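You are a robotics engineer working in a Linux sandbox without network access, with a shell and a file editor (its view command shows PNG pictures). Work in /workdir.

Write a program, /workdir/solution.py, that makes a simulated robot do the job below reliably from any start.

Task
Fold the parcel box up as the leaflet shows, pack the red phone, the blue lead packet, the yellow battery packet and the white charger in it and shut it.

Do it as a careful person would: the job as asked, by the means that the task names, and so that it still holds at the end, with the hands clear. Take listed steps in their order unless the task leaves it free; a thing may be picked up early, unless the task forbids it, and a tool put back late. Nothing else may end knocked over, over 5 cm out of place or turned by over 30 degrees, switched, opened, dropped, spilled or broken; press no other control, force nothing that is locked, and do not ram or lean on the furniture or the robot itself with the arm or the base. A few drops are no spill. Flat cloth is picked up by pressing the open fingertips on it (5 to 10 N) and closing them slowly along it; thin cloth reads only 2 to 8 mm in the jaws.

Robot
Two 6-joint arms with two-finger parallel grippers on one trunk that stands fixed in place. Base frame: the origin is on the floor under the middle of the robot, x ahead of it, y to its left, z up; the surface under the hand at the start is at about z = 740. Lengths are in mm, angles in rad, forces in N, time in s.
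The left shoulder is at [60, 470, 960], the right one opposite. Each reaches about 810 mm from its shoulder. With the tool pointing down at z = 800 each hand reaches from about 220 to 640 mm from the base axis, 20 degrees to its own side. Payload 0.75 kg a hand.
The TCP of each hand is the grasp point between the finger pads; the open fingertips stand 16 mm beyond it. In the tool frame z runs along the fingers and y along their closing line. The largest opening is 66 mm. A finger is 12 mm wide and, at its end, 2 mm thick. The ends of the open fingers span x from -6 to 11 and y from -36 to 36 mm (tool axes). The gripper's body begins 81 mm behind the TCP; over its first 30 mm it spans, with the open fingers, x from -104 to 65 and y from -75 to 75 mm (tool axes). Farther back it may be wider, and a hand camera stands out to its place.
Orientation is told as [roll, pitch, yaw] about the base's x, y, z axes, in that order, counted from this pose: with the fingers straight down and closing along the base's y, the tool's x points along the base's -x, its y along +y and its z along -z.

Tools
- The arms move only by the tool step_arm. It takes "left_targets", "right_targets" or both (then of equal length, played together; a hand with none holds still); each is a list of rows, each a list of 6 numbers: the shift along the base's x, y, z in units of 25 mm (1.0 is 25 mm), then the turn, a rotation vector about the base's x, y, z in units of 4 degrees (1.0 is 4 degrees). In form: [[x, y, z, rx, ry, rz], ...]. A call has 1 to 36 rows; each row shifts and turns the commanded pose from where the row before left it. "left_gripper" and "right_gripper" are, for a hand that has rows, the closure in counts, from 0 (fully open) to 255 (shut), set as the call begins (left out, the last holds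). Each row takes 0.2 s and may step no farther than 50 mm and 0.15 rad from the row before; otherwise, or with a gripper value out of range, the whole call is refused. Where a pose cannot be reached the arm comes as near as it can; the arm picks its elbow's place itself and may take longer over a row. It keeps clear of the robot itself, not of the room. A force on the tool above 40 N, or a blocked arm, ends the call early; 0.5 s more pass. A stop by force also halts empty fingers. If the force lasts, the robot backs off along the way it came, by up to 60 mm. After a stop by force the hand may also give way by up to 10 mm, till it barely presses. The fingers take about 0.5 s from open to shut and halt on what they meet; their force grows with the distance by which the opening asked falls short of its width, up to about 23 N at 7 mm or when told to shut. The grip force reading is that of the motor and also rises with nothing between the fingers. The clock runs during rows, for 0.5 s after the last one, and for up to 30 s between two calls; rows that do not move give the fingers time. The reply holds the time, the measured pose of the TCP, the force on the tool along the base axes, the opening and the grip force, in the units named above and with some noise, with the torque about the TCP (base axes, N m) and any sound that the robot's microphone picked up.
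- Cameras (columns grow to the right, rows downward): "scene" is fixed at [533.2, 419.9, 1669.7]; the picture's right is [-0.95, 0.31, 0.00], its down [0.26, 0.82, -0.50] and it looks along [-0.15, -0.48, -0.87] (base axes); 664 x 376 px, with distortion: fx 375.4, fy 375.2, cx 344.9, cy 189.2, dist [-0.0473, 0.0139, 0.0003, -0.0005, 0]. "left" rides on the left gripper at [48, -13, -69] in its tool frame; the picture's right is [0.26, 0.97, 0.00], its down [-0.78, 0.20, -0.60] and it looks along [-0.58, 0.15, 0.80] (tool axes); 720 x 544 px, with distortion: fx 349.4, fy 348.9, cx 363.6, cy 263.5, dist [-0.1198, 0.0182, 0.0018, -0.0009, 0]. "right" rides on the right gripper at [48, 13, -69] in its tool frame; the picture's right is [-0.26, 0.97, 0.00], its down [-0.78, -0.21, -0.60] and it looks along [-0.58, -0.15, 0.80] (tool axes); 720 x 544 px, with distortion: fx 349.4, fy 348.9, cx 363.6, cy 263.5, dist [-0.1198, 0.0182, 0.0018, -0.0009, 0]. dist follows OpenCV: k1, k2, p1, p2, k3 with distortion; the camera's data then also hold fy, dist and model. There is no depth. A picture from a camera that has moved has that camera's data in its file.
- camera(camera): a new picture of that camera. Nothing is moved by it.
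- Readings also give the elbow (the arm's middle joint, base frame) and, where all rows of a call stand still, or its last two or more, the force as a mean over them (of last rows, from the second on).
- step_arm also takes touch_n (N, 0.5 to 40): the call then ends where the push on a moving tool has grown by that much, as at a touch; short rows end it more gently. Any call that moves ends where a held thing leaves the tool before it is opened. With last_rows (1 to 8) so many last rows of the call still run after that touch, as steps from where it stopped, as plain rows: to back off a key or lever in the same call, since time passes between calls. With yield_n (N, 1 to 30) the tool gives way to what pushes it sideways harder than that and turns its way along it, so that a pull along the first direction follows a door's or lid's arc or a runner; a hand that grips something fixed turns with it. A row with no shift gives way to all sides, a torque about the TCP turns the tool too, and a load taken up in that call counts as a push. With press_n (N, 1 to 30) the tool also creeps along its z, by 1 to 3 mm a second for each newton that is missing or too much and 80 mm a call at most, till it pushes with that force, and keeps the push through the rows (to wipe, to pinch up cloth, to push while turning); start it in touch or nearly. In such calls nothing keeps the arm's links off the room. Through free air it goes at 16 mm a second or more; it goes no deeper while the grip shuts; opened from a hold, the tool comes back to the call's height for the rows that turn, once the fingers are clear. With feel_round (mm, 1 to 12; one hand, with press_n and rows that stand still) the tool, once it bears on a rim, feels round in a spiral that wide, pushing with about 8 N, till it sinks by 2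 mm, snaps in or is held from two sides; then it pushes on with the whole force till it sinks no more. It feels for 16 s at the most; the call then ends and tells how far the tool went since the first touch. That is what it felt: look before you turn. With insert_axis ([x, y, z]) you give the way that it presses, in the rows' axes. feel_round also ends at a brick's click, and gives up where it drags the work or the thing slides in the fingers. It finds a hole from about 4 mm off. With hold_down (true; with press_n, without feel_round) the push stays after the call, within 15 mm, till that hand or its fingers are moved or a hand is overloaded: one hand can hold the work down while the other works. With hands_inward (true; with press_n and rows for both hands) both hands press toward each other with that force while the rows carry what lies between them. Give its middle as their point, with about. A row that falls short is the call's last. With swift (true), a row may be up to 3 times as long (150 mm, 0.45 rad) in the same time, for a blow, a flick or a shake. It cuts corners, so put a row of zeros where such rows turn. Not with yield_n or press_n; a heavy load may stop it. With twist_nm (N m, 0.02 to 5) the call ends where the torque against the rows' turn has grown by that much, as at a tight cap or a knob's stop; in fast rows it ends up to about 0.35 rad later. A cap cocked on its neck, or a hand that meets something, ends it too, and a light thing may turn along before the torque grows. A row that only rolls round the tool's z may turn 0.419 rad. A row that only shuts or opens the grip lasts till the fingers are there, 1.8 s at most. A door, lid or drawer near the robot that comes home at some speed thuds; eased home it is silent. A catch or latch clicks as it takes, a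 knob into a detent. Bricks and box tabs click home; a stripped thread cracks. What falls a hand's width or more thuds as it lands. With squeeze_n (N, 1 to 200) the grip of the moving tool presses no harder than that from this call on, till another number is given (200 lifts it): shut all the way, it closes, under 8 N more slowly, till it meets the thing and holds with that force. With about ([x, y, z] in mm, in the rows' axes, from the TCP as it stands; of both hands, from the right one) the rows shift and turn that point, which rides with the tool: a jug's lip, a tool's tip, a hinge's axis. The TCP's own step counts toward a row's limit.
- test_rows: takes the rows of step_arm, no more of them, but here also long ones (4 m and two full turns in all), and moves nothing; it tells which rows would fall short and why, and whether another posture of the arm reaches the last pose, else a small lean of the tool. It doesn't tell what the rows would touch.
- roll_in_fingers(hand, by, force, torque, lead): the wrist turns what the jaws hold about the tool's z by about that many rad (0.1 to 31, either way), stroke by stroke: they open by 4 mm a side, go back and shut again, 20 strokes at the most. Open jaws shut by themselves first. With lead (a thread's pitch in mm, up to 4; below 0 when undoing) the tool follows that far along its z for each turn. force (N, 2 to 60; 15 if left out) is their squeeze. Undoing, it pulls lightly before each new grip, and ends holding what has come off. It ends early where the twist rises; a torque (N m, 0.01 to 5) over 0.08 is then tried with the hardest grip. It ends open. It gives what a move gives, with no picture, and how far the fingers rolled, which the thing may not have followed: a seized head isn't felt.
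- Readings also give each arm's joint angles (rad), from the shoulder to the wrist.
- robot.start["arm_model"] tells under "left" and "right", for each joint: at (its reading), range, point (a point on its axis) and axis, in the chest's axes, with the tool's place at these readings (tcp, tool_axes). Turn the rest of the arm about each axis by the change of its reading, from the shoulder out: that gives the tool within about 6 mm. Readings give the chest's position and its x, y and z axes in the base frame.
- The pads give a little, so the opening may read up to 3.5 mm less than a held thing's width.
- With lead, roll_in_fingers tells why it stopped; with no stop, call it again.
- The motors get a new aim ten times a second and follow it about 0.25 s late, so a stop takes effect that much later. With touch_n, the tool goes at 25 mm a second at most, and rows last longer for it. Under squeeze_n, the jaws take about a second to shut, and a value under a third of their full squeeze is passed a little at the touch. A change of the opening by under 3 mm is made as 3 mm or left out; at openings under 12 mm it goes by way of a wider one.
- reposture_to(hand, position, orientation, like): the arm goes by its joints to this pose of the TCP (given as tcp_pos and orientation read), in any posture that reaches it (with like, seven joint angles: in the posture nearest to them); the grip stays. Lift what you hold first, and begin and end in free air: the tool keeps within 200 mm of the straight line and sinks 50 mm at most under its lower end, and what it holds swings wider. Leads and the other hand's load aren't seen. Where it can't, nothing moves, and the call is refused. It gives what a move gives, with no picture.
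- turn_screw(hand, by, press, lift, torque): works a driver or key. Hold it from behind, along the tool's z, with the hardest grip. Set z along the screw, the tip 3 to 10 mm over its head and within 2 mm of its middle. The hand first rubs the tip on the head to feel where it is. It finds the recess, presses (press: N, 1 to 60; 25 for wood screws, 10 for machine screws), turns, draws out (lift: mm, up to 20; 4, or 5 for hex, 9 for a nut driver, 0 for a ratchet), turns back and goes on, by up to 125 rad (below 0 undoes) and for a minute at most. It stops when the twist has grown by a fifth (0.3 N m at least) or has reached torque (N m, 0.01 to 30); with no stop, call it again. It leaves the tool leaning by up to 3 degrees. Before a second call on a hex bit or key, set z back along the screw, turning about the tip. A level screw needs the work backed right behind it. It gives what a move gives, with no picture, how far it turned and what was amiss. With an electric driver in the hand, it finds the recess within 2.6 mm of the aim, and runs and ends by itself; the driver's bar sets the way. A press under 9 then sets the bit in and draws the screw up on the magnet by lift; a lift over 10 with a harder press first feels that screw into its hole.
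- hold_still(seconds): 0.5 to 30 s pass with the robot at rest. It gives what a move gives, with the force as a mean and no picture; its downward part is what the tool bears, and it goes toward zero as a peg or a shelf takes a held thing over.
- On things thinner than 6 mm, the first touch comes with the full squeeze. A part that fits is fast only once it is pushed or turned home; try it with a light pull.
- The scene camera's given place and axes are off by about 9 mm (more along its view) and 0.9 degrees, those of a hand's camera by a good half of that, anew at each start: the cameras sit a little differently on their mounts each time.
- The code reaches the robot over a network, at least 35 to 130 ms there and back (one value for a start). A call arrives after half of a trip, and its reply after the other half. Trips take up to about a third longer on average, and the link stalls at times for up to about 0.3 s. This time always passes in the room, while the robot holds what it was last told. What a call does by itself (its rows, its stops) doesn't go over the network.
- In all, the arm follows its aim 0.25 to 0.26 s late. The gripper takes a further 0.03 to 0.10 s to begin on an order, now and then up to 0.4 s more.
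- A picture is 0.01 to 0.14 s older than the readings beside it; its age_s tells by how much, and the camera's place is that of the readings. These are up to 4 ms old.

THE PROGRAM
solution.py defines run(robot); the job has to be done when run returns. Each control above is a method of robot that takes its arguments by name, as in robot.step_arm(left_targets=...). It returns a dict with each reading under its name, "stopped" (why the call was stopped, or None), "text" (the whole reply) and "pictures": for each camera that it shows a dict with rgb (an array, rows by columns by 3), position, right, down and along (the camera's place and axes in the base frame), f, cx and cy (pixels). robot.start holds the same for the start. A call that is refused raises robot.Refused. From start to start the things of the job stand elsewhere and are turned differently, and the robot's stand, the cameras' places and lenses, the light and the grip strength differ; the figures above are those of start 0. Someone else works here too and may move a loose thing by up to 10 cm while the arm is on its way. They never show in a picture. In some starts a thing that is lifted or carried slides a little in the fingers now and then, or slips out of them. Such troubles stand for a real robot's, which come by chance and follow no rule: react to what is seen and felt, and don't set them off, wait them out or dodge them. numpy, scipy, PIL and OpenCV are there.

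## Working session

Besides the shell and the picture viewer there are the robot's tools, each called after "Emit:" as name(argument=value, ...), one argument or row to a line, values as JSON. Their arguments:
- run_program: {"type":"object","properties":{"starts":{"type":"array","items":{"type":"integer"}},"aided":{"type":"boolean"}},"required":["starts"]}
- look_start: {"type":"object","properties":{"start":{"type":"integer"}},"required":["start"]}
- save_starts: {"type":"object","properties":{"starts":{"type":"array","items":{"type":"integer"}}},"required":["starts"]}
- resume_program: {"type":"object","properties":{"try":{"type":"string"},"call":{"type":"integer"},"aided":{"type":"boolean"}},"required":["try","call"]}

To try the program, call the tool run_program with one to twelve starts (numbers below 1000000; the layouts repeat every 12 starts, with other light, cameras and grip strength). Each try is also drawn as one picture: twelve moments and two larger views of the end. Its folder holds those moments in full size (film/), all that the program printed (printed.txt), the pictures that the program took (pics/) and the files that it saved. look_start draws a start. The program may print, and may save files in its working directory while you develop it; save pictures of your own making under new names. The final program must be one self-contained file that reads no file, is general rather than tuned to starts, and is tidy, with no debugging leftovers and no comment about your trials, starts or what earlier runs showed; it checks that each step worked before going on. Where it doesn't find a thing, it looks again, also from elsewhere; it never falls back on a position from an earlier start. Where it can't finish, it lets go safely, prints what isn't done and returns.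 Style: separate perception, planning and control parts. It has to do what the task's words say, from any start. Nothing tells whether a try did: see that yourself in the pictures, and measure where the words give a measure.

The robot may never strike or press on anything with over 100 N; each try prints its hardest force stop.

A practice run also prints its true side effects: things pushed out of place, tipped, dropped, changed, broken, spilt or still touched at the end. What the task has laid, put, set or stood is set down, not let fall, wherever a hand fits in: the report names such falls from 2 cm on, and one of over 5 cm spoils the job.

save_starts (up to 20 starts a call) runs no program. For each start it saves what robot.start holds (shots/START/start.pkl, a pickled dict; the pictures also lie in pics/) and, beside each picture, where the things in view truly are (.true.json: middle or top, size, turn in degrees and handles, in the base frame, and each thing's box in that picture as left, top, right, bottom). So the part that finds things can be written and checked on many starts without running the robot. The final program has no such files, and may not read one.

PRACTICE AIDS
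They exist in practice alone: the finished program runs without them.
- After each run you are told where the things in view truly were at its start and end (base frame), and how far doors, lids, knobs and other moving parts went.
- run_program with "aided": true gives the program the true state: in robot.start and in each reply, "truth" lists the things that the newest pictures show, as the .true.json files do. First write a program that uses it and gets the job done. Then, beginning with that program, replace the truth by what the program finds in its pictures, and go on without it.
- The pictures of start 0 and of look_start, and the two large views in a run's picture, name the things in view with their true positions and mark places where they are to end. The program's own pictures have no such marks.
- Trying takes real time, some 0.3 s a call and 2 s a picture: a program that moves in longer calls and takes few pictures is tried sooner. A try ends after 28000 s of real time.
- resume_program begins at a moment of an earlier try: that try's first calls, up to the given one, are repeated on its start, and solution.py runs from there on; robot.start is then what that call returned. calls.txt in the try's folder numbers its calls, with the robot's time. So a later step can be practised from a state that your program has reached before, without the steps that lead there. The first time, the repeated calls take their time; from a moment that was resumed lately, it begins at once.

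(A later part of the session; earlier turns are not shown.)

```bash
cd /workdir; cat src/c_moves.py
```

```text
# ======================================================================================
# Planning: what the hands do at each fold
#
# A script is a generator of the actions below, told in the box frame. It reads the hinge angles from a dict that
# is kept up to date while it runs, so the same script can be rehearsed and then performed.
# ======================================================================================

# A pose of the tip, and a force to push with at a point of the tip frame.
Aim = namedtuple("Aim", "p R force point")
# Goes to an aim through free air and looks at the box from there.
Approach = namedtuple("Approach", "side aim grip")
# Follows the aims at pace (mm a row) and stays for wait (s). A free move ends out of touch.
Move = namedtuple("Move", "side aims grip squeeze pace wait free", defaults=(None, None, 8, 0, False))
# Presses harder, along the aim's force at first, till the hand is at the aim, and stays there.
Push = namedtuple("Push", "side aim wait")
# Presses a panel onto the table with both fingertips and stays so.
Hold = namedtuple("Hold", "side panel x y azimuth lean spin width force", defaults=(0, OPEN, 19))
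# Takes a hand out of the way.
Leave = namedtuple("Leave", "side")
# Tells for some hinges the lowest, likeliest and highest angle that they may have now. Given CLICK, it holds only if
# one has been heard; given a side, only if that hand has got to its aim.
Expect = namedtuple("Expect", "ranges given", defaults=(None,))
# Looks, from elsewhere if need be, till these hinges' angles are known.
Look = namedtuple("Look", "side hinges", defaults=((),))
# Picks a thing up from wherever it lies.
Take = namedtuple("Take", "name grasp")

CLICK = "click"
MIDDLE = (TIP_MIDDLE, 0, 0)
SHUT = 0.0
SKIN = CARD / 2


def aim_at(p, R, point=MIDDLE, force=(0, 0, 0)):
    """The aim that puts a point of the tip frame at p, pushing there with the force."""
    return Aim(np.asarray(p, float) - R @ point, R, np.asarray(force, float), np.asarray(point, float))


def carried(frame, aim):
    return Aim(*compose(frame, aim), frame.R @ aim.force, aim.point)


def raised(aim, height):
    return Aim(aim.p + height * UP, aim.R, np.zeros(3), aim.point)


def backed(aim, distance):
    return Aim(aim.p - distance * aim.R[:, 2], aim.R, np.zeros(3), aim.point)


def tool(azimuth, lean=0, spin=0):
    """The fingers lean toward the azimuth, their closing line level; with no spin the camera looks that way too."""
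    return yaw(azimuth) @ pitch(-lean) @ yaw(spin) @ DOWN


def along(radius, angle, behind=0.0):
    """The point (u, z) that far along a panel raised by the angle, and behind it on its outer side."""
    c, s = cos_sin(angle)
    return np.array([radius * c + behind * s, radius * s - behind * c])


class Plane:
    """Aims in the upright plane across a hinge: u runs outward from the hinge, z up from it.

    The fingers close along u. Roll tips the wrist inward; pad tells how far outward from between the fingers
    the meant point lies; flip turns the hand about its fingers by that many quarter turns, about one either way."""

    def __init__(self, side, hinge, azimuth, flip):
        self.side, self.azimuth, self.flip = side, azimuth, flip
        self.origin, self.outward = np.r_[hinge, SKIN], np.r_[cos_sin(azimuth), 0]

    def aim(self, point, roll, pad, push=(0, 0)):
        R = yaw(self.azimuth) @ pitch(-roll) @ tool(90 * self.flip)
        return aim_at(self.origin + point[0] * self.outward + point[1] * UP, R, (TIP_MIDDLE, -np.sign(self.flip) * pad, 0),
                      push[0] * self.outward + push[1] * UP)


def flattened(hold):
    """The hinges that a hold takes down with it."""
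    return [name for name in ("back wall", "lid") if hold.panel in carried_by(name)]


def hold_aim(hold, angles, gap=0.0, force=0.0):
    corner = (TIP_MIDDLE if not hold.lean else TIP_BACK if hold.spin else TIP_FRONT, 0, 0)
    point = place(panel_poses(angles)[hold.panel], [(hold.x, hold.y, CARD + gap)])[0] if angles else (hold.x, hold.y, CARD + gap)
    return aim_at(point, tool(hold.azimuth, hold.lean, hold.spin), corner, (0, 0, -force))


def landing(angles, hold):
    """Brings a hand down for a hold."""
    def at(share, gap=0.0, force=0.0):
        return hold_aim(hold, {name: share * angles[name] for name in flattened(hold)}, gap, force)

    yield Approach(hold.side, raised(at(1, 8), 55), hold.width)
    yield Move(hold.side, [at(1, 8)], pace=12, free=True)
    if sum(angles[name] for name in flattened(hold)) > 3:
        yield Move(hold.side, [at(share) for share in (1, 0.8, 0.6, 0.4, 0.2, 0.05)], pace=10)
    yield Move(hold.side, [at(0), at(0, 0, hold.force)], pace=4)
    yield Expect({name: (0, 0, 0) for name in flattened(hold) if angles[name] > 1})


def pinch_up(angles, hinge, plane, length, inset, roll=32):
    """Starts a crease: one fingertip presses just inside it, the other squeezes the panel's edge and lifts it."""
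    side, span = plane.side, length + inset - 2

    def at(roll, width, force=0, rise=0, pull=0):
        return plane.aim((-inset - 1, SKIN + rise), roll, -width / 2 - 1, (-pull, -force))

    if angles[hinge] < 7:
        yield Approach(side, at(-2, OPEN, rise=45), OPEN)
    for _ in range(3):
        if angles[hinge] >= 7:
            return
        yield Move(side, [at(-2, OPEN, rise=8)], pace=12, free=True)
        yield Move(side, [at(-2, OPEN), at(-2, OPEN, 20)], pace=3)
        yield Move(side, [at(-2, span + 2, 22, pull=4)], span - 18, 18, wait=0.8)
        yield Move(side, [at(0.6 * roll, span - 1, 20, pull=4), at(roll, span - 3, 18, pull=3)], wait=4)
        yield Move(side, [at(0.7 * roll, span, 8), at(0.4 * roll, span, 4)], squeeze=6)
        yield Move(side, [at(0.2 * roll, OPEN, rise=3), at(-2, OPEN, rise=8), at(-2, OPEN, rise=45)], OPEN, free=True)
        yield Expect({hinge: (-2, 14, 36)})
        yield Look(side, [hinge])
    if angles[hinge] < 7:
        raise Trouble(f"the {hinge} does not come up")


def sweep_over(plane, length, start, end, radius, width=OPEN, roll=-2):
    """Takes a raised panel by its edge with the outer finger's pad, and over to the end angle."""
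    def at(point):
        return plane.aim(point, roll, width / 2)

    height, start = along(length, start)[1], start if start > 45 else min(start, 12)
    edge = along(length, start)
    beside = np.array([edge[0] + 9, max(edge[1] - 12, 1)])
    yield Approach(plane.side, at((beside[0], height + 32)), width)
    yield Move(plane.side, [at(beside + (0, 10))], pace=12, free=True)
    path = [beside]
    for angle in [*np.arange(start, end - 3, 10), end]:
        if angle <= 90:
            u, z = along(length - 7, angle)
            path.append((u, max(z - 1.5 * (length - 7 - radius), 1)))
        else:
            path.append(along(radius, angle, SKIN))
    yield Move(plane.side, [at(point) for point in path], pace=9)


def overfold(angles, hinge, plane, length, upright, rest):
    """Folds a panel so far past the rest angle that it springs back to it."""
    radius, end = length - 12, min((rest + 1) / 0.6, 172)
    yield from sweep_over(plane, length, angles[hinge], end, radius)
    yield Push(plane.side, plane.aim(along(radius, end, SKIN), -2, OPEN / 2, along(1, end + 90)), 6)
    back = [along(radius, angle, 3) for angle in np.arange(end - 20, 105, -20)]
    back += [(-upright, radius), (-upright, length + 8), (15, length + 45)]
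    yield Move(plane.side, [plane.aim(point, -2, OPEN / 2) for point in back], pace=14, free=True)
    yield Expect({hinge: (min(angles[hinge], 70) - 20, rest, 120)})


def fold_side(angles, sx, hold, flip):
    name, ears = side_name(sx), [ear_name(sx, sy) for sy in (1, -1)]
    plane = Plane(OTHER[hold.side], (sx * SIDE_X, -52 * np.sign(hold.y)), 90 - 90 * sx, flip)
    rest = 90.5 if angles[name] < 70 else 93
    yield hold
    yield from pinch_up(angles, name, plane, SIDE_LENGTH, 5.5)
    yield from overfold(angles, name, plane, SIDE_LENGTH, 8, rest)
    yield Expect({ear: (-50, -20, 6) for ear in ears})
    yield Look(plane.side, [name])


def fold_ear(angles, sx, sy, hold, lean):
    """Swings an ear in with one finger, then pinches it against its side so that it comes to rest square."""
    side, name, R = OTHER[hold.side], ear_name(sx, sy), tool(-90 * sy, lean)

    def at(inward, forward, pad, height=15):
        point = (sx * (SIDE_X - inward), sy * (EAR_Y - forward), height)
        return aim_at(point, R, (TIP_BACK, sx * sy * pad, 0))

    def behind_ear(angle, gap=SKIN, height=15):
        reach, inward = along(42, angle, gap)
        return at(inward, -reach, OPEN / 2, height)

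    yield hold
    yield Look(side, [name])
    if angles[name] < 50:
        yield Approach(side, behind_ear(angles[name], 14, 85), OPEN)
        yield Move(side, [behind_ear(angles[name], 14)], pace=12, free=True)
        yield Move(side, [behind_ear(angle) for angle in np.linspace(angles[name], 108, 9)], pace=10, wait=1.2)
        yield Move(side, [at(40, -66, OPEN / 2)], pace=12)
    else:
        yield Approach(side, at(30, -66, -OPEN / 2, 85), OPEN)
    yield Move(side, [at(30, forward, -OPEN / 2) for forward in (-66, 0, 30)], pace=12)
    yield Move(side, [at(10 - SKIN, 38, 0)], 20, wait=6)
    straighten = [at(inward, 45, OPEN / 2, height) for inward, height in ((-8, 45), (4, 45), (4, 45), (-4, 50), (-4, 100))]
    yield Move(side, [at(20, 45, 0), *straighten], OPEN, pace=12, free=True)
    yield Expect({side_name(sx): (70, 89, 104), name: (-40, 89, 120)})
    yield Look(side, [side_name(sx), name])


def crease_inner_wall(angles, hold, flip):
    """Folds the inner wall flat onto the front wall, which breaks both creases of the wall's top."""
    side = OTHER[hold.side]
    yield hold
    yield from pinch_up(angles, "inner wall", Plane(side, (0, TOP_Y), -90, flip), TOP_Y - INNER_EDGE, 1, 29)
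    plane = Plane(side, (0, INNER_Y), -90, flip)
    yield from sweep_over(plane, INNER_Y - INNER_EDGE, angles["wall top"] + angles["inner wall"], 85, 38)

    def at(angle, force=0):
        return plane.aim(along(34, angle) + (0, 2), -5, 11, (0, -force))

    yield Move(side, [at(85)], 22, wait=0.4)
    yield Move(side, [*map(at, range(105, 166, 15)), at(177, 4), at(177, 16)], pace=10, wait=5)
    yield Move(side, [*map(at, (170, 150, 120, 100)), plane.aim((-6, 100), -5, 11)], pace=14, free=True)
    yield Expect({"wall top": (11, 11, 11), "inner wall": (30, 89, 120)})
    yield Look(side, ["inner wall"])


def strip_point(wall, top, inner, radius, behind=0.0):
    """A point of the inner wall, seen from the front crease; the angles are counted from the table."""
    return along(FRONT_Y - TOP_Y, wall) + along(TOP_Y - INNER_Y, top) + along(radius, inner, behind)


def raise_front_wall(angles, hold, flip):
    """Takes the upright inner wall by its faces and pulls the front wall up by it."""
    side = OTHER[hold.side]
    plane = Plane(side, (0, FRONT_Y), -90, flip)

    def at(wall, inner=90, force=0, rise=0):
        return plane.aim(strip_point(wall, wall + 8, inner, 35) + (0, rise), inner - 90, 0, along(force, wall + 90))

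    yield hold
    wall, inner = angles["front wall"], angles["front wall"] + angles["wall top"] + angles["inner wall"]
    yield Approach(side, raised(at(wall, (inner + 90) / 2), 60), OPEN)
    yield Move(side, [at(wall, (inner + 90) / 2)], free=True)
    yield Move(side, [at(wall)], SHUT, wait=1.2)
    pulls = [(5, 90, 4), (15, 90, 7), (30, 90, 5), (45, 90, 4), (60, 90, 3), (75, 88, 3), (85, 86, 3)]
    yield Move(side, [at(*pull) for pull in pulls if pull[0] > wall], pace=6, wait=3)
    yield Move(side, [at(60), at(50)], pace=10)
    yield Move(side, [at(50), at(50), plane.aim((15, 85), 0, 0), plane.aim((15, 135), -5, 0)], OPEN, pace=15, free=True)
    yield Expect({"front wall": (0, 46, 76), "inner wall": (0, 32, 110)})
    yield Look(side, ["front wall", "inner wall"])


def roll_over(angles, plane):
    """Rolls the inner wall over the ears, and closes the fingers on the double wall."""
    wall, inner = angles["front wall"], angles["front wall"] + angles["wall top"] + angles["inner wall"]
    side, opening = plane.side, 43

    def on_inner_wall(wall, inner, gap=0):
        return plane.aim(along(59, wall) + along(np.interp(inner, (110, 165), (38, 31)), inner, gap), -18, -opening / 2 - 2)

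    def on_front_wall(wall, gap=0):
        return plane.aim(along(44, wall, SKIN + gap), np.interp(wall, (45, 89), (-55, -18)), opening / 2)

    if inner < 120:
        yield Approach(side, raised(on_inner_wall(wall, inner, 20), 45), opening)
        yield Move(side, [on_inner_wall(wall, inner, 20)], pace=15, free=True)
        turns = [(wall + 5, inner), (70, 110), (85, 140), (89, 165), (89, 187)]
        yield Move(side, [on_inner_wall(max(wall, pair[0]), max(inner, pair[1])) for pair in turns])
    else:
        yield Approach(side, backed(on_front_wall(wall, 8), 70), opening)
        yield Move(side, [on_front_wall(angles["front wall"], 8), *map(on_front_wall, np.linspace(wall, 89, 5))])
    for width, height, roll in ((35, 42, -18), (31, 34, -18), (25, 29, -14), (17, 24, -6)):
        yield Move(side, [plane.aim((SKIN, height), roll, width / 2, (-3, -2))], width, wait=0.4)


def lock_front_wall(angles, hold, flip, press_roll, press_flip):
    """Pinches the double wall, and presses its tabs home with the other hand.

    Meanwhile the pinch is eased, so that it slides down and draws the inner wall along. Till the tabs click, this is
    done again with more force and from a new pinch."""
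    side, helper = OTHER[hold.side], hold.side
    plane = Plane(side, (-12, FRONT_Y), -90, flip)

    def on_top(height, force=0, behind=0):
        return Plane(helper, (88, FRONT_Y + 4.5 + behind), 180, press_flip).aim((0, 60 + height), press_roll, 0, (0, -force))

    if angles["front wall"] < 80 or angles["wall top"] + angles["inner wall"] < 130:
        yield hold
        yield from roll_over(angles, plane)
    else:
        yield Approach(side, plane.aim((-3.3, 115), 0, 0), 50)
        yield Move(side, [plane.aim((-6, 22), 0, 0)], pace=10, free=True)
    yield Move(side, [plane.aim((SKIN, 20), 0, 5, (-2, 0))], SHUT, wait=1.4)
    pinch = plane.aim((-1, 22), 0, 4, (0, -8))
    yield Move(side, [pinch], wait=0.4)
    yield Expect({"front wall": (90, 90, 90), "wall top": (58, 58, 58), "inner wall": (-45, 121, 123)})
    yield Approach(helper, on_top(30, behind=45), OPEN)
    for force in (24, 27, 29, 30) if angles["inner wall"] > 100 else ():
        yield Expect({"inner wall": (121, 121, 121)})
        yield Move(helper, [on_top(14), on_top(8)], SHUT, free=True)
        if force > 24:
            yield Move(side, [plane.aim((SKIN, 30), 0, 7, (-2, 0))], 14, wait=0.8)
        yield Move(helper, [on_top(0), on_top(-1, 12)], pace=4)
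        if force > 24:
            yield Move(side, [plane.aim((SKIN, 30), 0, 5, (-2, 0))], SHUT, wait=1)
        yield Move(helper, [on_top(-2, force)], pace=4, wait=0.4)
        for squeeze in (12, 7, 3):
            if angles["wall top"] < 80:
                yield Move(side, [pinch], SHUT, squeeze, wait=0.8)
                yield Expect({"wall top": (84, 84, 84), "inner wall": (95, 95, 95)}, CLICK)
        if angles["wall top"] > 80:
            yield Move(helper, [on_top(-3, force)], pace=4, wait=0.4)
            yield Move(side, [plane.aim((-3.3, 22), 0, 0)], 30, wait=0.4)
        else:
            yield Move(side, [pinch], SHUT, wait=0.8)
        yield Move(helper, [on_top(-3), on_top(16), on_top(30, behind=45)], pace=12, free=True)
        if angles["wall top"] > 80:
            yield Leave(helper)
            yield Move(side, [plane.aim((-3.3, 115), 0, 0)], pace=15, free=True)
            yield Expect({"front wall": (30, 90, 94)})
            break
    else:
        yield from landing(angles, hold)
        yield Move(side, [plane.aim(point, 0, 0) for point in ((10, 30), (25, 70), (25, 150))], OPEN, pace=10, free=True)
        yield Expect({"front wall": (30, 51, 94), "wall top": (10, 38, 60), "inner wall": (25, 64, 125)})
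    yield Look(side, ["front wall", "wall top", "inner wall"])


def lid_point(wall, lid, radius, behind=SKIN):
    """A point of the lid, seen from the back crease; lid is the angle of its own crease."""
    return along(LID_Y - BACK_Y, wall) + along(radius, wall + lid, behind)


def raise_back_wall(angles, hold, flip):
    """Scoops the lid up by its flap till the back wall stands and the lid's crease is broken."""
    side = OTHER[hold.side]
    plane = Plane(side, (0, BACK_Y), 90, flip)
    yield hold
    if angles["back wall"] + angles["lid"] < 4:
        yield from pinch_up(angles, "flap", Plane(side, (0, FLAP_Y), 90, flip), FLAP_EDGE - FLAP_Y, 10)
    start = angles["back wall"] + 0.75 * angles["lid"]
    below, clear = max(start - 5, 0), np.clip(along(20, angles["flap"])[1], 2, 6)
    yield Approach(side, plane.aim(along(270, start) + (0, 40), -30, OPEN / 2), OPEN)
    yield Move(side, [plane.aim(along(269, below) + (0, rise), -42, OPEN / 2) for rise in (14, clear + 1)], free=True)
    swing = [plane.aim(along(np.interp(angle, (0, 50), (242, 232)), angle) + (0, clear),
                       np.interp(angle, (20, 70), (-42, -20)), OPEN / 2) for angle in np.linspace(below, 90, 13)]
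    yield Move(side, swing, pace=10)

    def at(lid):
        return plane.aim(lid_point(90, lid, 177, 0), -20 - 0.3 * lid, 17)

    yield Move(side, [at(0)], 34, wait=0.4)
    yield Move(side, [*map(at, range(8, 41, 8))], wait=3)
    back = [plane.aim(along(radius, angle), -20, 17) for radius, angle in ((232, 80), (232, 70), (300, 65))]
    yield Move(side, [at(20), at(0), *back], pace=14, free=True)
    yield Expect({"back wall": (0, 42, 70), "lid": (0, 16, 36), "flap": (0, 19, 40)})
    yield Look(side, ["back wall", "lid"])


def fold_wing(angles, sx, hold, flip):
    name, plane = wing_name(sx), Plane(OTHER[hold.side], (sx * WING_X, 257), 90 - 90 * sx, flip)
    yield hold
    yield from pinch_up(angles, name, plane, WING_LENGTH, 11)
    yield from overfold(angles, name, plane, WING_LENGTH, 12, 101)
    yield Look(plane.side, [name])


def fold_flap(angles, hold, flip):
    side, length = OTHER[hold.side], FLAP_EDGE - FLAP_Y
    plane = Plane(side, (0, FLAP_Y), 90, flip)

    def at(point, force=0):
        return plane.aim(point, -25, 12, (-force, 0))

    def at_edge(angle, depth, force=0, gap=0):
        return at(along(length, angle) + (0.47 * depth + gap, -depth), force)

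    yield hold
    yield from pinch_up(angles, "flap", plane, length, 10)
    start = angles["flap"]
    depth = min(9, along(length, start)[1] - 2)
    yield Approach(side, raised(at_edge(start, depth, gap=12), 50), 24)
    yield Move(side, [at_edge(start, depth, gap=12)], pace=12, free=True)
    rise = [at_edge(start, depth, 3), *(at_edge(angle, 9, 3) for angle in (22, 35, 50) if angle > start + 3)]
    yield Move(side, rise + [at(along(37, angle, SKIN), 2) for angle in (65, 80, 95, 108)], pace=7, wait=4)
    yield Move(side, [at((8, 40)), at((22, 62)), at((40, 110))], pace=12, free=True)
    yield Expect({"flap": (10, 60, 90)})
    yield Look(side, ["flap"])


def flap_point(wall, lid, flap, radius, behind=SKIN):
    return lid_point(wall, lid, FLAP_Y - LID_Y, 0) + along(radius, wall + lid + flap, behind)


def lift_lid(angles, side, flip):
    """Takes the flat lid up by its flap; let go from above, it stays high enough for a finger to get under it."""
    plane = Plane(side, (0, BACK_Y), 90, flip)

    def at(wall, lid, flap, radius=32):
        return plane.aim(flap_point(wall, lid, flap, radius, 0), wall + lid + flap - 90, 0)

    now = np.array([angles["back wall"], angles["lid"], angles["flap"]])
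    top = np.array([36, 15, now[2] - 8])
    yield Approach(side, at(*now, 85), 44)
    now = np.array([angles["back wall"], angles["lid"], angles["flap"]])
    yield Move(side, [at(*now, 60), at(*now)], free=True)
    yield Move(side, [at(*now)], SHUT, wait=1)
    yield Move(side, [at(*(now + share * (top - now))) for share in np.linspace(0.2, 1, 5)], wait=2)
    yield Move(side, [at(*top), at(*top), at(*top, 70), at(*top, 110)], OPEN, pace=12, free=True)
    yield Expect({"back wall": (-1, 6, 30), "lid": (-1, 7, 24), "flap": (20, top[2], 90)})
    yield Look(side, ["back wall", "lid"])


def scoop_lid(angles, side, flip):
    """Gets a finger's pad under the lid's end and swings it upright, after which it stays half raised."""
    plane = Plane(side, (0, BACK_Y), 90, flip)

    def under(wall, lid, gap=0, back=0):
        slope = np.interp(wall + lid, (15, 90), (32, 55))
        tip = lid_point(wall, lid, FLAP_Y - LID_Y) + along(-18, max(slope, wall + lid), gap) + along(back, slope)
        return plane.aim(tip, slope - 90, OPEN / 2)

    yield Approach(side, under(angles["back wall"], angles["lid"], 10, 70), OPEN)
    now = np.array([angles["back wall"], angles["lid"]])
    yield Move(side, [under(*now, 10)], pace=12, free=True)
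    yield Move(side, [under(*(now + share * ((85, 18) - now))) for share in np.linspace(0, 1, 10)], pace=10, wait=3)
    yield Move(side, [under(70, 14), under(55, 12), under(42, 10, 12), under(42, 10, 12, 75)], pace=14, free=True)
    yield Expect({"back wall": (-1, 36, 70), "lid": (-1, 9, 36), "flap": (20, angles["flap"], 90)})
    yield Look(side, ["back wall", "lid"])


def bring_lid_forward(angles, plane):
    """Stands the back wall up and leaves the lid half shut, with the hand behind it."""
    side, wall, lid = plane.side, angles["back wall"], angles["lid"]

    def behind_lid(wall, lid, radius, roll, gap=SKIN, shift=(0, 0)):
        return plane.aim(lid_point(wall, lid, radius, gap) + shift, roll, -OPEN / 2 - 2)

    def behind_wall(wall, gap=SKIN):
        return plane.aim(along(46, wall, gap), -46, -2)

    if lid < 40:
        radius = np.interp(wall + lid, (20, 50), (135, 110))
        yield Approach(side, behind_lid(wall, lid, radius, -62, 12, (75, 15)), OPEN)
        yield Move(side, [behind_lid(wall, lid, radius, -62, 12), behind_lid(wall, lid, radius, -62)], pace=10)
        yield Move(side, [behind_lid(wall + share * (60 - wall), lid + share * (18 - lid), radius - 20 * share, -62)
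                          for share in (0.33, 0.66, 1)], pace=10)
        yield Move(side, [behind_lid(*pose, -46) for pose in ((75, 22, 70), (90, 30, 50), (90, 45, 50), (90, 60, 50))], wait=1)
    else:
        yield Approach(side, backed(behind_wall(wall, 16), 70), OPEN)
        yield Move(side, [backed(behind_wall(wall, 16), 40)], SHUT, wait=0.4, free=True)
        yield Move(side, [behind_wall(wall, 16), *map(behind_wall, np.linspace(wall, 93, 4))], wait=1)
    yield Expect({"back wall": (90, 90, 90), "lid": (30, 54, 72)})


def tuck_flap(angles, plane):
    """Takes the lid's corner between the fingers, bends the flap under and lowers it into the box.

    Where the flap lands on the front wall, it is taken anew and bent further."""
    def astride(lid, flap, on_lid, on_flap, rise=0):
        upper, lower = lid_point(90, lid, FLAP_Y - LID_Y - on_lid), flap_point(90, lid, flap, on_flap)
        span = upper - lower
        return plane.aim((upper + lower) / 2 + (0, rise), np.degrees(np.arctan2(span[1], span[0])), 0), min(np.hypot(*span), OPEN)

    yield Approach(plane.side, astride(angles["lid"], angles["flap"], 32, 38, 40)[0], OPEN)
    lid, flap = angles["lid"], angles["flap"]
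    yield Move(plane.side, [astride(lid, flap, 32, 38, 5)[0]], free=True)
    yield Expect({"flap": (10, flap, 95)})
    for bent in (116, 125, 133):
        for stage in (((lid + 62) / 2, (flap + 74) / 2, 32, 37), (61, 80, 33, 36), (63, 98, 34, 35), (64, bent, 35, 33),
                      (69, bent, 35, 31), (73, bent - 4, 35, 29), (77, bent - 12, 35, 25)):
            aim, width = astride(*stage)
            yield Move(plane.side, [aim], width, pace=5, wait=0.4 if stage[0] == 77 else 0.2)
        yield Expect({"lid": (77, 77, 77)}, plane.side)
        if angles["lid"] == 77:
            return
        lid, flap = 62, 64
    raise Trouble("the flap does not go into the box")


def shut_lid(angles, side, flip, back_flip):
    """One hand stops the box from sliding while the other brings the lid forward; then it tucks the flap in."""
    backer = OTHER[side]
    back, front = Plane(backer, (0, BACK_Y), 90, back_flip), Plane(side, (0, BACK_Y), 90, flip)

    def before_box(y, z):
        return aim_at((0, y, z), tool(90, 62), (TIP_BACK, 0, 0))

    def on_lid(lid, roll, width, force=0):
        return front.aim(lid_point(90, lid, 125), roll, width / 2, (0, -force))

    yield Leave(side)
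    yield Look(backer, ["back wall", "lid"])
    if angles["back wall"] + angles["lid"] < 10:
        yield from lift_lid(angles, backer, back_flip)
    yield Approach(side, before_box(-135, 85), 30)
    yield Move(side, [before_box(-110, 42), before_box(-84, 40)])
    if 8 < angles["back wall"] + angles["lid"] < 32:
        yield from scoop_lid(angles, backer, back_flip)
    if angles["back wall"] + angles["lid"] < 30:
        raise Trouble("the lid does not come up")
    yield from bring_lid_forward(angles, back)
    yield Move(side, [before_box(-135, 45), before_box(-165, 110)], pace=14, free=True)
    yield Look(side, ["lid", "flap"])
    yield from tuck_flap(angles, front)
    yield Move(side, [on_lid(80, 8, 38)])
    yield Move(side, [on_lid(81, 8, OPEN)], OPEN, wait=0.4)
    yield Move(side, [on_lid(90, 5, OPEN), on_lid(90, 5, OPEN, 8)], pace=4, wait=4)
    yield Expect({"back wall": (90, 90, 90), "lid": (92, 92, 92), "flap": (87, 87, 87)})
    yield Move(backer, [back.aim((20, 106), -46, 0), back.aim((80, 148), -35, 0)], pace=10, free=True)
    yield Move(side, [on_lid(90, 5, OPEN), raised(on_lid(90, 5, OPEN), 110)], pace=12, free=True)
    yield Leave(backer)
    yield Expect({"back wall": (30, 89, 92), "lid": (30, 93, 100)})
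    yield Look(side, ["back wall", "lid"])
    if angles["back wall"] < 75 or angles["lid"] < 75:
        yield Expect({"flap": (10, 55, 95)})


# ---- things ----

Grasp = namedtuple("Grasp", "side azimuth lean spin")
CARRY, HOVER, PULL_OPENING = 75.0, 85.0, 22.0


def grasp_aim(name, grasp, rise=0.0, force=0.0):
    """The aim for holding a thing across its width, in the thing's frame."""
    point = (0, 0, THINGS[name].size[2] / 2 - 2 + rise)
    return aim_at(point, tool(grasp.azimuth, grasp.lean, grasp.spin), force=(0, 0, -force))


def pull_aim(name, grasp, rise=0.0, force=0.0):
    """The aim for pressing the fingertips on a thing's top, in the thing's frame."""
    return aim_at((0, 0, THINGS[name].size[2] + rise), tool(grasp.azimuth, grasp.lean, grasp.spin),
                  (TIP_BACK if grasp.spin else TIP_FRONT, 0, 0), (0, 0, -force))


def grasp_opening(name):
    return min(THINGS[name].size[0] + 18, OPEN)


def berth_frame(name):
    return on_table((*THINGS[name].berth, 0), CARD)


def set_down(name, grasp, frame):
    def at(rise, force=0):
        return carried(frame, grasp_aim(name, grasp, rise, force))

    yield Move(grasp.side, [at(CARRY), at(28)], pace=10, free=True)
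    yield Move(grasp.side, [at(0), at(0, 3)], pace=4)
    yield Move(grasp.side, [at(0)], THINGS[name].size[0] + 4, wait=0.4)
    yield Move(grasp.side, [at(110)], pace=10, free=True)


def stow(angles, name, take, azimuth):
    put = take._replace(azimuth=azimuth)
    yield Take(name, take)
    yield Approach(put.side, carried(berth_frame(name), grasp_aim(name, put, CARRY)), None)
    yield from set_down(name, put, berth_frame(name))


# ---- the leaflet's steps: the least angles that show each to be done, and the scripts that can do it ----

Step = namedtuple("Step", "name least options")
FLIPS = (1, -1)
SKEWED = (1, -1, 0.9, -0.9, 1.1, -1.1)


def variants(script, *choices):
    return [lambda angles, chosen=chosen: script(angles, *chosen) for chosen in itertools.product(*choices)]


def side_step(sx):
    holds = [Hold(side, "base", -18 * sx, 68 * HANDED[side], -90 * HANDED[side], lean) for lean in (33, 24) for side in SIDES]
    return Step(f"fold up the {side_name(sx)}", {side_name(sx): 85}, variants(fold_side, [sx], holds, FLIPS))


def ear_step(sx, sy):
    side, wall = ("left", "front wall") if sy > 0 else ("right", "back wall")
    holds = [Hold(side, wall, 0, -108 * sy, 90 * sy, lean) for lean in (30, 20)]
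    return Step(f"turn in the {ear_name(sx, sy)}", {ear_name(sx, sy): 82}, variants(fold_ear, [sx], [sy], holds, (30, 24)))


def front_steps():
    near, middle, far = ([Hold("right", "base", 0, y, -90, lean, 0, 12) for lean in (33, 25)] for y in (20, 36, 76))
    return [Step("crease the inner wall", {"inner wall": 55}, variants(crease_inner_wall, near + middle, FLIPS)),
            Step("raise the front wall", {"front wall": 28}, variants(raise_front_wall, near, FLIPS)),
            Step("lock the front wall", {"front wall": 83, "wall top": 65, "inner wall": 85},
                 variants(lock_front_wall, far, FLIPS, (34, 27), FLIPS))]


def back_step():
    holds = [Hold("left", "base", 0, 8, 90, lean, 180) for lean in (33, 25)]
    return Step("raise the back wall", {"back wall": 22, "lid": 7}, variants(raise_back_wall, holds, FLIPS))


def lid_steps():
    def holds(x):
        return [Hold("left", "lid", x, 164, 90, lean) for lean in (33, 25)]

    wings = [Step(f"fold in the {wing_name(sx)}", {wing_name(sx): 93}, variants(fold_wing, [sx], holds(-8 * sx), SKEWED))
             for sx in (1, -1)]
    return [*wings, Step("crease the tuck flap", {"flap": 45}, variants(fold_flap, holds(8), FLIPS)),
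            Step("shut the lid", {"back wall": 82, "lid": 86}, variants(shut_lid, ["left"], FLIPS, FLIPS))]


FOLDING = [side_step(1), side_step(-1), *(ear_step(sx, sy) for sy in (1, -1) for sx in (1, -1)), *front_steps(), back_step()]
CLOSING = lid_steps()
```

```bash
cd /workdir; cat src/d_control.py
```

```text
# ======================================================================================
# Control
# ======================================================================================

class Stopped(Trouble):
    """The robot ended a move early."""


def weight_torques(side, q):
    """What the arm's own weight asks of each joint, in N m."""
    tip, places, axes = arm_chain(side, q)
    centres = [*(places[1:5] + places[2:6]) / 2, tip.p + tip.R @ [-10, 0, -121]]
    torques = np.zeros(6)
    for last, (centre, mass) in enumerate(zip(centres, (0.8, 0.35, 0.4, 0.15, 0.65)), 2):
        torques[:last] += (axes * np.cross(centre - places, -9.81e-3 * mass * UP)).sum(1)[:last]
    return torques


def tcp_pose(side, q):
    tip = tip_pose(side, q)
    return Pose(tip.p - TIP_AHEAD * tip.R[:, 2], tip.R)


def joints_at_tcp(side, tcp, near):
    """The joint angles at a pose of the TCP; those given as near where the pose doesn't settle them."""
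    q = joints_for(side, Pose(tcp.p + TIP_AHEAD * tcp.R[:, 2], tcp.R))
    return q if np.abs(q - near).max() < 0.3 else near


def wrench_of(aim):
    return np.r_[aim.force, np.cross(aim.R @ aim.point, aim.force)]


class Arm:
    """Turns wanted joint angles and tool forces into rows, making up for sag, friction and the joints' give.

    A Kalman filter learns how far the robot's commanded pose is from the one kept here (shift and turn), each
    joint's friction, and a small shift that holds only near the present posture."""

    SAG = np.array([0, 3.3, 1.45, 12, 13, 0]) * 1e-3
    GIVE = 1 / np.array([130, 250, 400, 80, 80, 10.0])
    FRICTION = np.array([2.7, 18, 6.5, 2.3, 3.5, 3.4]) * 1e-3
    SCATTER = np.array([1, 2, 2, 1.5, 2, 2]) * 1e-3
    SHIFT, TURN, RUB, LOCAL = slice(0, 3), slice(3, 6), slice(6, 12), slice(12, 15)

    def __init__(self, side, reply):
        self.side = side
        self.read(reply)
        self.slip, self.learnt_at = np.zeros(6), self.q
        self.x = np.r_[np.zeros(6), self.FRICTION, np.zeros(3)]
        self.P = np.diag(np.r_[np.zeros(6), 0.25 * self.FRICTION, np.ones(3)] ** 2)
        self.restart()

    def read(self, reply):
        coarse = np.delete(reply[self.side + "_joint angles"], 2)
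        R = Rotation.from_euler("xyz", reply[self.side + "_orientation"]).as_matrix() @ DOWN
        fine = joints_at_tcp(self.side, Pose(np.array(reply[self.side + "_tcp_pos"]), R), coarse)
        self.q = fine if np.abs(fine - coarse).max() < 0.01 else coarse
        self.width = reply[self.side + "_gripper_width"]

    def restart(self):
        """Takes the robot's command to lie where the arm stands."""
        self.command = tcp_pose(self.side, self.q - self.SAG * weight_torques(self.side, self.q))
        self.goal, self.loaded, self.wrench = self.q.copy(), self.q.copy(), np.zeros(6)
        self.x[:6], self.P[:6], self.P[:, :6] = 0, 0, 0
        self.P[:6, :6] = np.diag([5.0] * 3 + [0.015] * 3) ** 2

    def fall_short(self, before, wanted, lack):
        """Takes note of a row that the robot ended that far before the wanted pose, and the call with it."""
        share = 1 - min(lack / max(np.linalg.norm(wanted.p - before.p), 1), 1)
        self.command = Pose(before.p + share * (wanted.p - before.p), turn(share * turn_vector(wanted.R @ before.R.T)) @ before.R)
        self.P[:6, :6] += np.diag([3.0] * 3 + [0.01] * 3) ** 2

    def lag(self):
        return np.linalg.norm(tip_pose(self.side, self.q).p - tip_pose(self.side, self.goal).p)

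    def fade(self, q):
        return np.exp(-2 * np.linalg.norm((q - self.learnt_at)[:3]))

    def rubbing(self, weights):
        """The share of each joint's friction that is at work; the shoulder's grows with its load."""
        return self.slip * [1, 0.45 + abs(weights[1]) / 11.8, 1, 1, 1, 1]

    def row(self, goal, wrench, effort):
        q = goal + self.GIVE * (jacobian(self.side, goal).T @ wrench) * effort * 1e-3
        self.slip = np.clip(self.slip + (q - self.loaded) / 0.003, -1, 1)
        self.goal, self.loaded, self.wrench = goal, q, wrench
        weights = weight_torques(self.side, q)
        wanted = tcp_pose(self.side, q - self.SAG * weights + self.x[self.RUB] * self.rubbing(weights))
        shift = wanted.p - self.x[self.SHIFT] - self.fade(q) * self.x[self.LOCAL] - self.command.p
        spin = turn_vector(wanted.R @ turn(-self.x[self.TURN]) @ self.command.R.T)
        share = 1 / max(np.linalg.norm(shift) / 49, np.linalg.norm(spin) / 0.147, 1)
        self.command = Pose(self.command.p + share * shift, turn(share * spin) @ self.command.R)
        return (share * np.r_[shift / 25, np.degrees(spin) / 4]).tolist()

    def learn(self):
        """Learns from where the arm came to rest in free air."""
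        fade, self.learnt_at = self.fade(self.q), self.q
        keep = np.r_[np.ones(12), [fade] * 3]
        self.x, self.P = keep * self.x, np.outer(keep, keep) * self.P + np.diag(1 - keep ** 2)
        command = Pose(self.command.p + self.x[self.SHIFT] + self.x[self.LOCAL], self.command.R @ turn(self.x[self.TURN]))
        told, weights = joints_at_tcp(self.side, command, self.q), weight_torques(self.side, self.q)
        miss = self.q - (told + self.SAG * weights - self.x[self.RUB] * self.rubbing(weights))
        if told is self.q or np.abs(miss).max() > 0.06:
            return
        inverse = np.linalg.pinv(jacobian(self.side, told))
        H = np.c_[inverse[:, :3], inverse[:, 3:] @ command.R, -np.diag(self.rubbing(weights)), inverse[:, :3]]
        noise = np.diag(self.SCATTER ** 2 + (self.x[self.RUB] * (1 - np.abs(self.slip))) ** 2)
        noise += inverse @ np.diag([0.3] * 3 + [0.005] * 3) ** 2 @ inverse.T
        gain = self.P @ H.T @ np.linalg.inv(H @ self.P @ H.T + noise)
        self.x = self.x + gain @ miss
        self.P = self.P - gain @ H @ self.P


class Rig:
    """Plays paths on the robot's arms and takes its pictures."""

    def __init__(self, robot):
        self.robot, self.gains, self.clicks, self.effort = robot, {}, 0, 1.0
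        self.arms = {side: Arm(side, robot.start) for side in SIDES}

    def view(self, side, reply=None):
        picture = (reply or self.robot.camera(camera=side))["pictures"][side]
        self.gains[side] = grey_balance(picture["rgb"], self.gains.get(side))
        return View(side, picture, {side: arm.q for side, arm in self.arms.items()},
                    {side: arm.width for side, arm in self.arms.items()}, self.gains[side])

    def play(self, paths, grip=None, squeeze=None, free=False, carrying=False):
        """Follows lists of (joint angles, wrench), one for each arm that moves; the rest is told of the first.

        Neither card that slides out of the fingers nor a row that falls short ends it at once. A stop by force
        lessens the effort, the share of each wrench that is really asked for."""
        (side, path), *_ = paths.items()
        orders = {} if grip is None else {side + "_gripper": int(np.clip(255 * (1 - grip / OPEN), 0, 255))}
        if orders or squeeze:
            orders["squeeze_n"] = squeeze or 200
        arm, other = self.arms[side], self.arms[OTHER[side]]
        kept, done, breaks = [(other.goal, other.wrench)] * len(path), 0, 0
        while done < len(path) and breaks < 8:
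            stopped = self.step({name: points[done:done + 36] for name, points in paths.items()}, orders)
            row = re.search(r"row (\d+)", stopped or "")
            if not stopped:
                done += 36
            elif row and "out of reach" in stopped:
                done, breaks = done + int(row.group(1)), breaks + 1
            elif row and "left the tool" in stopped and not carrying:
                done, breaks, paths = done + int(row.group(1)) - 1, breaks + 2, {**paths, other.side: kept}
            else:
                self.effort = max(self.effort - 0.1 * ("passed its limit" in stopped), 0.75)
                raise Stopped(re.split(r";| \(the", stopped)[0])
        if done < len(path) or arm.lag() > 30:
            self.step({side: [(arm.q, np.zeros(6))] * 12}, {})
            if arm.lag() > 15:
                arm.restart()
            raise Stopped(f"the {side} arm is held up")
        if free and not breaks:
            arm.learn()

    def step(self, paths, orders):
        """Makes one call; returns why it ended early, if it did."""
        rows, commands = {side: [] for side in paths}, {side: [self.arms[side].command] for side in paths}
        for side, path in paths.items():
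            for goal, wrench in path:
                rows[side].append(self.arms[side].row(goal, wrench, self.effort))
                commands[side].append(self.arms[side].command)
        reply = self.robot.step_arm(**{side + "_targets": rows[side] for side in rows}, **orders)
        self.clicks += reply["text"].count(CLICK)
        short = re.search(r"(\w+) hand out of reach.*?row (\d+).*?short by ([\d.]+) mm", reply["text"])
        for side, arm in self.arms.items():
            arm.read(reply)
            if "measured one" in (reply["stopped"] or ""):
                arm.restart()
            elif short and side in paths:
                arm.fall_short(*commands[side][int(short[2]) - 1:][:2], float(short[3]) * (side == short[1]))
        return reply["stopped"] or (short and short[0])


class Hands:
    """Carries out the actions of scripts, and keeps the belief up to date by looking."""

    def __init__(self, rig, belief, planner):
        self.rig, self.belief, self.planner = rig, belief, planner
        self.angles = belief.angles()
        self.touching = dict.fromkeys(SIDES, False)
        self.holds = dict.fromkeys(SIDES)
        self.loads = dict.fromkeys(SIDES)
        self.pressed_down = {side: {} for side in SIDES}

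    def tip(self, side):
        return tip_pose(side, self.rig.arms[side].q, self.belief.calibration(side))

    def aimed(self, side):
        return tip_pose(side, self.rig.arms[side].goal, self.belief.calibration(side))

    def joints(self, side, pose):
        q = joints_for(side, pose, self.belief.calibration(side))
        if joint_ease(q) < -6.5:
            raise Trouble(f"the {side} hand can't reach the work")
        return q

    def bodies(self, side):
        arm = self.rig.arms[side]
        return self.planner.arm_bodies(side, arm.q, arm.width)

    def follow(self, side, aims, grip=None, squeeze=None, pace=8, wait=0, free=False):
        """Moves on straight lines through aims that are told in the base frame."""
        arm, path = self.rig.arms[side], []
        start, wrench = self.aimed(side), arm.wrench
        for aim in aims:
            shift, spin = aim.p - start.p, turn_vector(aim.R @ start.R.T)
            more = wrench_of(aim) - wrench
            count = int(max(np.linalg.norm(shift) / pace, np.linalg.norm(spin) / 0.075, np.linalg.norm(more[:3]) / 5.01)) + 1
            for share in np.arange(1, count + 1) / count:
                q = self.joints(side, Pose(start.p + share * shift, turn(share * spin) @ start.R))
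                if np.abs(q - (path[-1][0] if path else arm.goal)).max() > 1:
                    raise Trouble(f"the {side} wrist can't follow the work")
                path.append((q, wrench + share * more))
            start, wrench = aim, wrench + more
        if not free and not self.touching[side]:
            self.belief.jostle()
        if grip:
            self.loads[side] = None
        self.touching[side], self.holds[side] = True, None
        self.rig.play({side: path + path[-1:] * round(wait / 0.2)}, grip, squeeze, free, bool(self.loads[side]))
        self.touching[side] = not free

    def push(self, side, aim, wait):
        force, held = aim.force, 0.0
        for _ in range(14):
            lag = place(aim, [aim.point])[0] - place(self.tip(side), [aim.point])[0]
            if abs(lag @ aim.force) > 1.5:
                force = force + 0.6 * lag
                force *= min(1, 22 / np.linalg.norm(force))
            else:
                held += 1.5
            if held >= wait:
                break
            self.follow(side, [aim._replace(force=force)], wait=0.8)
        self.follow(side, [raised(aim, 0)])

    def withdraw(self, side, grip=None):
        """Backs a hand out of touch along its fingers, or upward where the arm can't do that."""
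        if not self.touching[side]:
            return
        self.belief.suppose({name: (-1, angle * (0.1 if name == "back wall" else 0.6), angle + 6)
                             for name, angle in self.pressed_down[side].items()})
        self.pressed_down[side] = {}
        tip = self.aimed(side)
        here = Aim(*tip, np.zeros(3), np.zeros(3))
        back, home = -tip.R[:, 2], SHOULDER[side] - tip.p
        for way in (90 * back, 50 * back + 50 * UP, 90 * UP + 0.08 * home, 50 * back, 50 * UP + 0.1 * home, 0.15 * home):
            if joint_ease(joints_for(side, Pose(tip.p + way, tip.R), self.belief.calibration(side))) > -4:
                return self.follow(side, [here, here, here._replace(p=tip.p + way)], grip, pace=12, free=True)
        raise Trouble(f"the {side} hand can't back away")

    def travel(self, side, q, grip=None):
        """Goes to a posture through free air; the other hand makes way unless it is at work."""
        self.withdraw(side)
        arm, other = self.rig.arms[side], OTHER[side]
        width = max(arm.width, grip or 0)
        idle = not self.touching[other] and not self.parked(other) and q is not PARK
        if idle and gap(self.planner.arm_bodies(side, q, width), self.bodies(other)) < 45:
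            self.park(other)
        try:
            postures = self.planner.route(side, arm.goal, q, width, self.bodies(other), self.loads[side])
        except Trouble:
            if not idle:
                raise
            self.park(other)
            postures = self.planner.route(side, arm.goal, q, width, self.bodies(other), self.loads[side])
        self.rig.play({side: [(q, np.zeros(6)) for q in postures]}, grip, None, True, bool(self.loads[side]))

    def parked(self, side):
        return np.abs(self.rig.arms[side].goal - PARK).max() < 0.1

    def park(self, side):
        if not self.parked(side):
            self.travel(side, PARK)

    def observe(self, side, search=False):
        """Takes a picture and corrects the belief by it; returns the view, and whether it showed the box."""
        view = self.rig.view(side)
        self.belief.take_in(view, self.loads[side])
        borne = self.belief.update(view, search and not any(self.touching.values()))
        self.angles.update(self.belief.angles())
        return view, borne > 8

    def tour(self, side, target, count):
        """Takes a hand to one after another of the postures from which it sees the target."""
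        arm = self.rig.arms[side]
        obstacle = self.bodies(OTHER[side]) if self.touching[OTHER[side]] else self.planner.arm_bodies(OTHER[side], PARK, OPEN)
        postures = list(self.planner.viewpoints(side, target, arm.width, obstacle))
        for _ in range(count):
            postures = [q for q in postures if np.linalg.norm(q - arm.goal) > 0.7]
            if not postures:
                return
            self.travel(side, min(postures, key=lambda q: np.linalg.norm(q - arm.goal)))
            yield

    def look(self, side, hinges=()):
        def unknown():
            return [name for name in hinges if name in self.belief.unsure]

        if hinges and not unknown():
            return
        seen = not self.parked(side) and self.observe(side)[1]
        for _ in range(2):
            if seen and not unknown():
                return
            name = (unknown() or ["base"])[0]
            target = place(panel_poses(self.angles, self.belief.frame)[name], PANELS[name].solid.corners).mean(0)
            for _ in self.tour(side, target, 3):
                seen = self.observe(side, not seen)[1] or seen
                if seen and name not in self.belief.unsure:
                    break
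        if not seen or unknown():
            raise Trouble(f"the {(unknown() or ['box'])[0]} can't be made out")

    def approach(self, side, aim, grip):
        for _ in range(4):
            goal = carried(self.belief.frame, aim)
            self.travel(side, self.joints(side, goal), grip)
            if self.observe(side)[1]:
                if np.linalg.norm(carried(self.belief.frame, aim).p - goal.p) < 15:
                    return
            else:
                for _ in self.tour(side, self.belief.frame.p, 3):
                    if self.observe(side, True)[1]:
                        break
                else:
                    raise Trouble("the box can't be made out")
                if np.linalg.norm(carried(self.belief.frame, aim).p - goal.p) < 6:
                    return self.travel(side, self.joints(side, carried(self.belief.frame, aim)))
        raise Trouble("the box doesn't stay in its place")

    def hold(self, *holds):
        if all(self.holds[hold.side] == hold and self.rig.arms[hold.side].wrench.any() for hold in holds):
            return
        for side in SIDES:
            self.withdraw(side)
        for hold in holds:
            if flattened(hold):
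                self.look(hold.side, flattened(hold))
            lifted = {name: self.angles[name] for name in ("back wall", "lid") if flattened(hold) and self.angles[name] > 4}
            self.perform(landing(self.angles, hold))
            self.holds[hold.side], self.pressed_down[hold.side] = hold, lifted

    def slide(self, pressing, way):
        """Carries each hand's pressing aim along with the frame of what it presses on, through close-set spots.

        Returns the spot that was reached."""
        def path(side, aims):
            pulls = [(b.p - a.p) / max(np.linalg.norm(b.p - a.p), 3) * -0.45 * b.force[2] for a, b in itertools.pairwise(aims)]
            points = [(self.joints(side, aim), wrench_of(aim._replace(force=aim.force + pull))) for aim, pull in zip(aims[1:], pulls)]
            return points + points[-1:] * 2

        courses = {side: [carried(on_table(spot, self.belief.x[HEIGHT]), aim) for spot in way] for side, aim in pressing.items()}
        legs = courses
        self.holds.update(dict.fromkeys(pressing))
        with contextlib.suppress(Stopped):
            for _ in range(2):
                self.rig.play({side: path(side, aims) for side, aims in legs.items()})
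                lags = {side: (aims[-1].p - self.tip(side).p) * [1, 1, 0] for side, aims in courses.items()}
                if max(map(np.linalg.norm, lags.values())) < 3:
                    break
                legs = {side: [aims[-1], aims[-1]._replace(p=aims[-1].p + lags[side])] for side, aims in courses.items()}
        misses = sum(np.linalg.norm([aim.p - self.tip(side).p for aim in aims], axis=1) for side, aims in courses.items())
        return way[misses.argmin()]

    def drag(self, holds, way):
        """Slides the box along a list of spots, unless it turns out not to lie at the first."""
        for side in SIDES:
            if side != holds[0].side:
                self.park(side)
        self.hold(*holds)
        offset = self.belief.spot - way[0]
        if np.abs(offset).max() < 15:
            self.belief.loosen(SPOT, (6, 6, 3))
            self.belief.x[SPOT] = self.slide({hold.side: hold_aim(hold, {}, 0, hold.force) for hold in holds},
                                             way + offset * np.linspace(1, 0, len(way))[:, None])
        for hold in holds:
            self.withdraw(hold.side)
        self.look(holds[0].side)

    def hover(self, name, side, aim, grip):
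        """Goes to an aim in a thing's frame and takes a close look; returns the frame as it is seen from there."""
        expected = self.belief.things[name]
        self.travel(side, self.joints(side, carried(on_table(expected, self.belief.x[HEIGHT]), aim)), grip)
        view = self.rig.view(side)
        self.belief.take_in(view)
        if not self.belief.find_on_table(name, [view]):
            del self.belief.things[name]
            raise Trouble(f"the {name} is no longer where it was")
        if np.abs(self.belief.things[name] - expected).max() > 18:
            raise Trouble(f"the {name} has been moved")
        return on_table(self.belief.things[name], self.belief.x[HEIGHT])

    def pull(self, name, grasp, way):
        side = grasp.side
        frame = self.hover(name, side, backed(pull_aim(name, grasp), HOVER), OPEN)
        self.follow(side, [carried(frame, pull_aim(name, grasp, 10))], PULL_OPENING, pace=12, free=True)
        self.follow(side, [carried(frame, pull_aim(name, grasp, 0, force)) for force in (0, 10)], pace=4)
        way = way + (self.belief.things[name] - way[0]) * np.linspace(1, 0, len(way))[:, None]
        self.belief.things[name] = self.slide({side: pull_aim(name, grasp, 0, 10)}, way)
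        self.withdraw(side)

    def take(self, name, grasp):
        side, aim = grasp.side, grasp_aim(name, grasp)
        frame = self.hover(name, side, backed(aim, HOVER), OPEN)
        self.follow(side, [carried(frame, backed(aim, 34))], grasp_opening(name), pace=14, free=True)
        self.follow(side, [carried(frame, aim)], pace=6)
        self.follow(side, [carried(frame, aim)], SHUT, wait=0.8)
        if abs(self.rig.arms[side].width + 1.5 - THINGS[name].size[0]) > 5:
            raise Trouble(f"the fingers missed the {name}")
        self.loads[side] = THING_SOLIDS[name], Pose(-aim.p @ aim.R, aim.R.T)
        del self.belief.things[name]
        self.follow(side, [carried(frame, raised(aim, CARRY))], pace=10, free=True)

    def perform(self, script, frame=None):
        """Runs a script that is told in the box frame, or else in the given frame."""
        clicks = self.rig.clicks
        for action in script:
            here = frame or self.belief.frame
            if isinstance(action, Move):
                self.follow(action.side, [carried(here, aim) for aim in action.aims], *action[2:])
            elif isinstance(action, Push):
                self.push(action.side, carried(here, action.aim), action.wait)
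            elif isinstance(action, Approach):
                self.approach(*action)
            elif isinstance(action, Hold):
                self.hold(action)
            elif isinstance(action, Take):
                self.take(*action)
            elif isinstance(action, Leave):
                self.park(action.side)
            elif isinstance(action, Look):
                self.look(*action)
            elif self.rig.clicks > clicks if action.given == CLICK else not action.given or self.rig.arms[action.given].lag() < 7.5:
                self.belief.suppose(action.ranges)
                self.angles.update(self.belief.angles())
```

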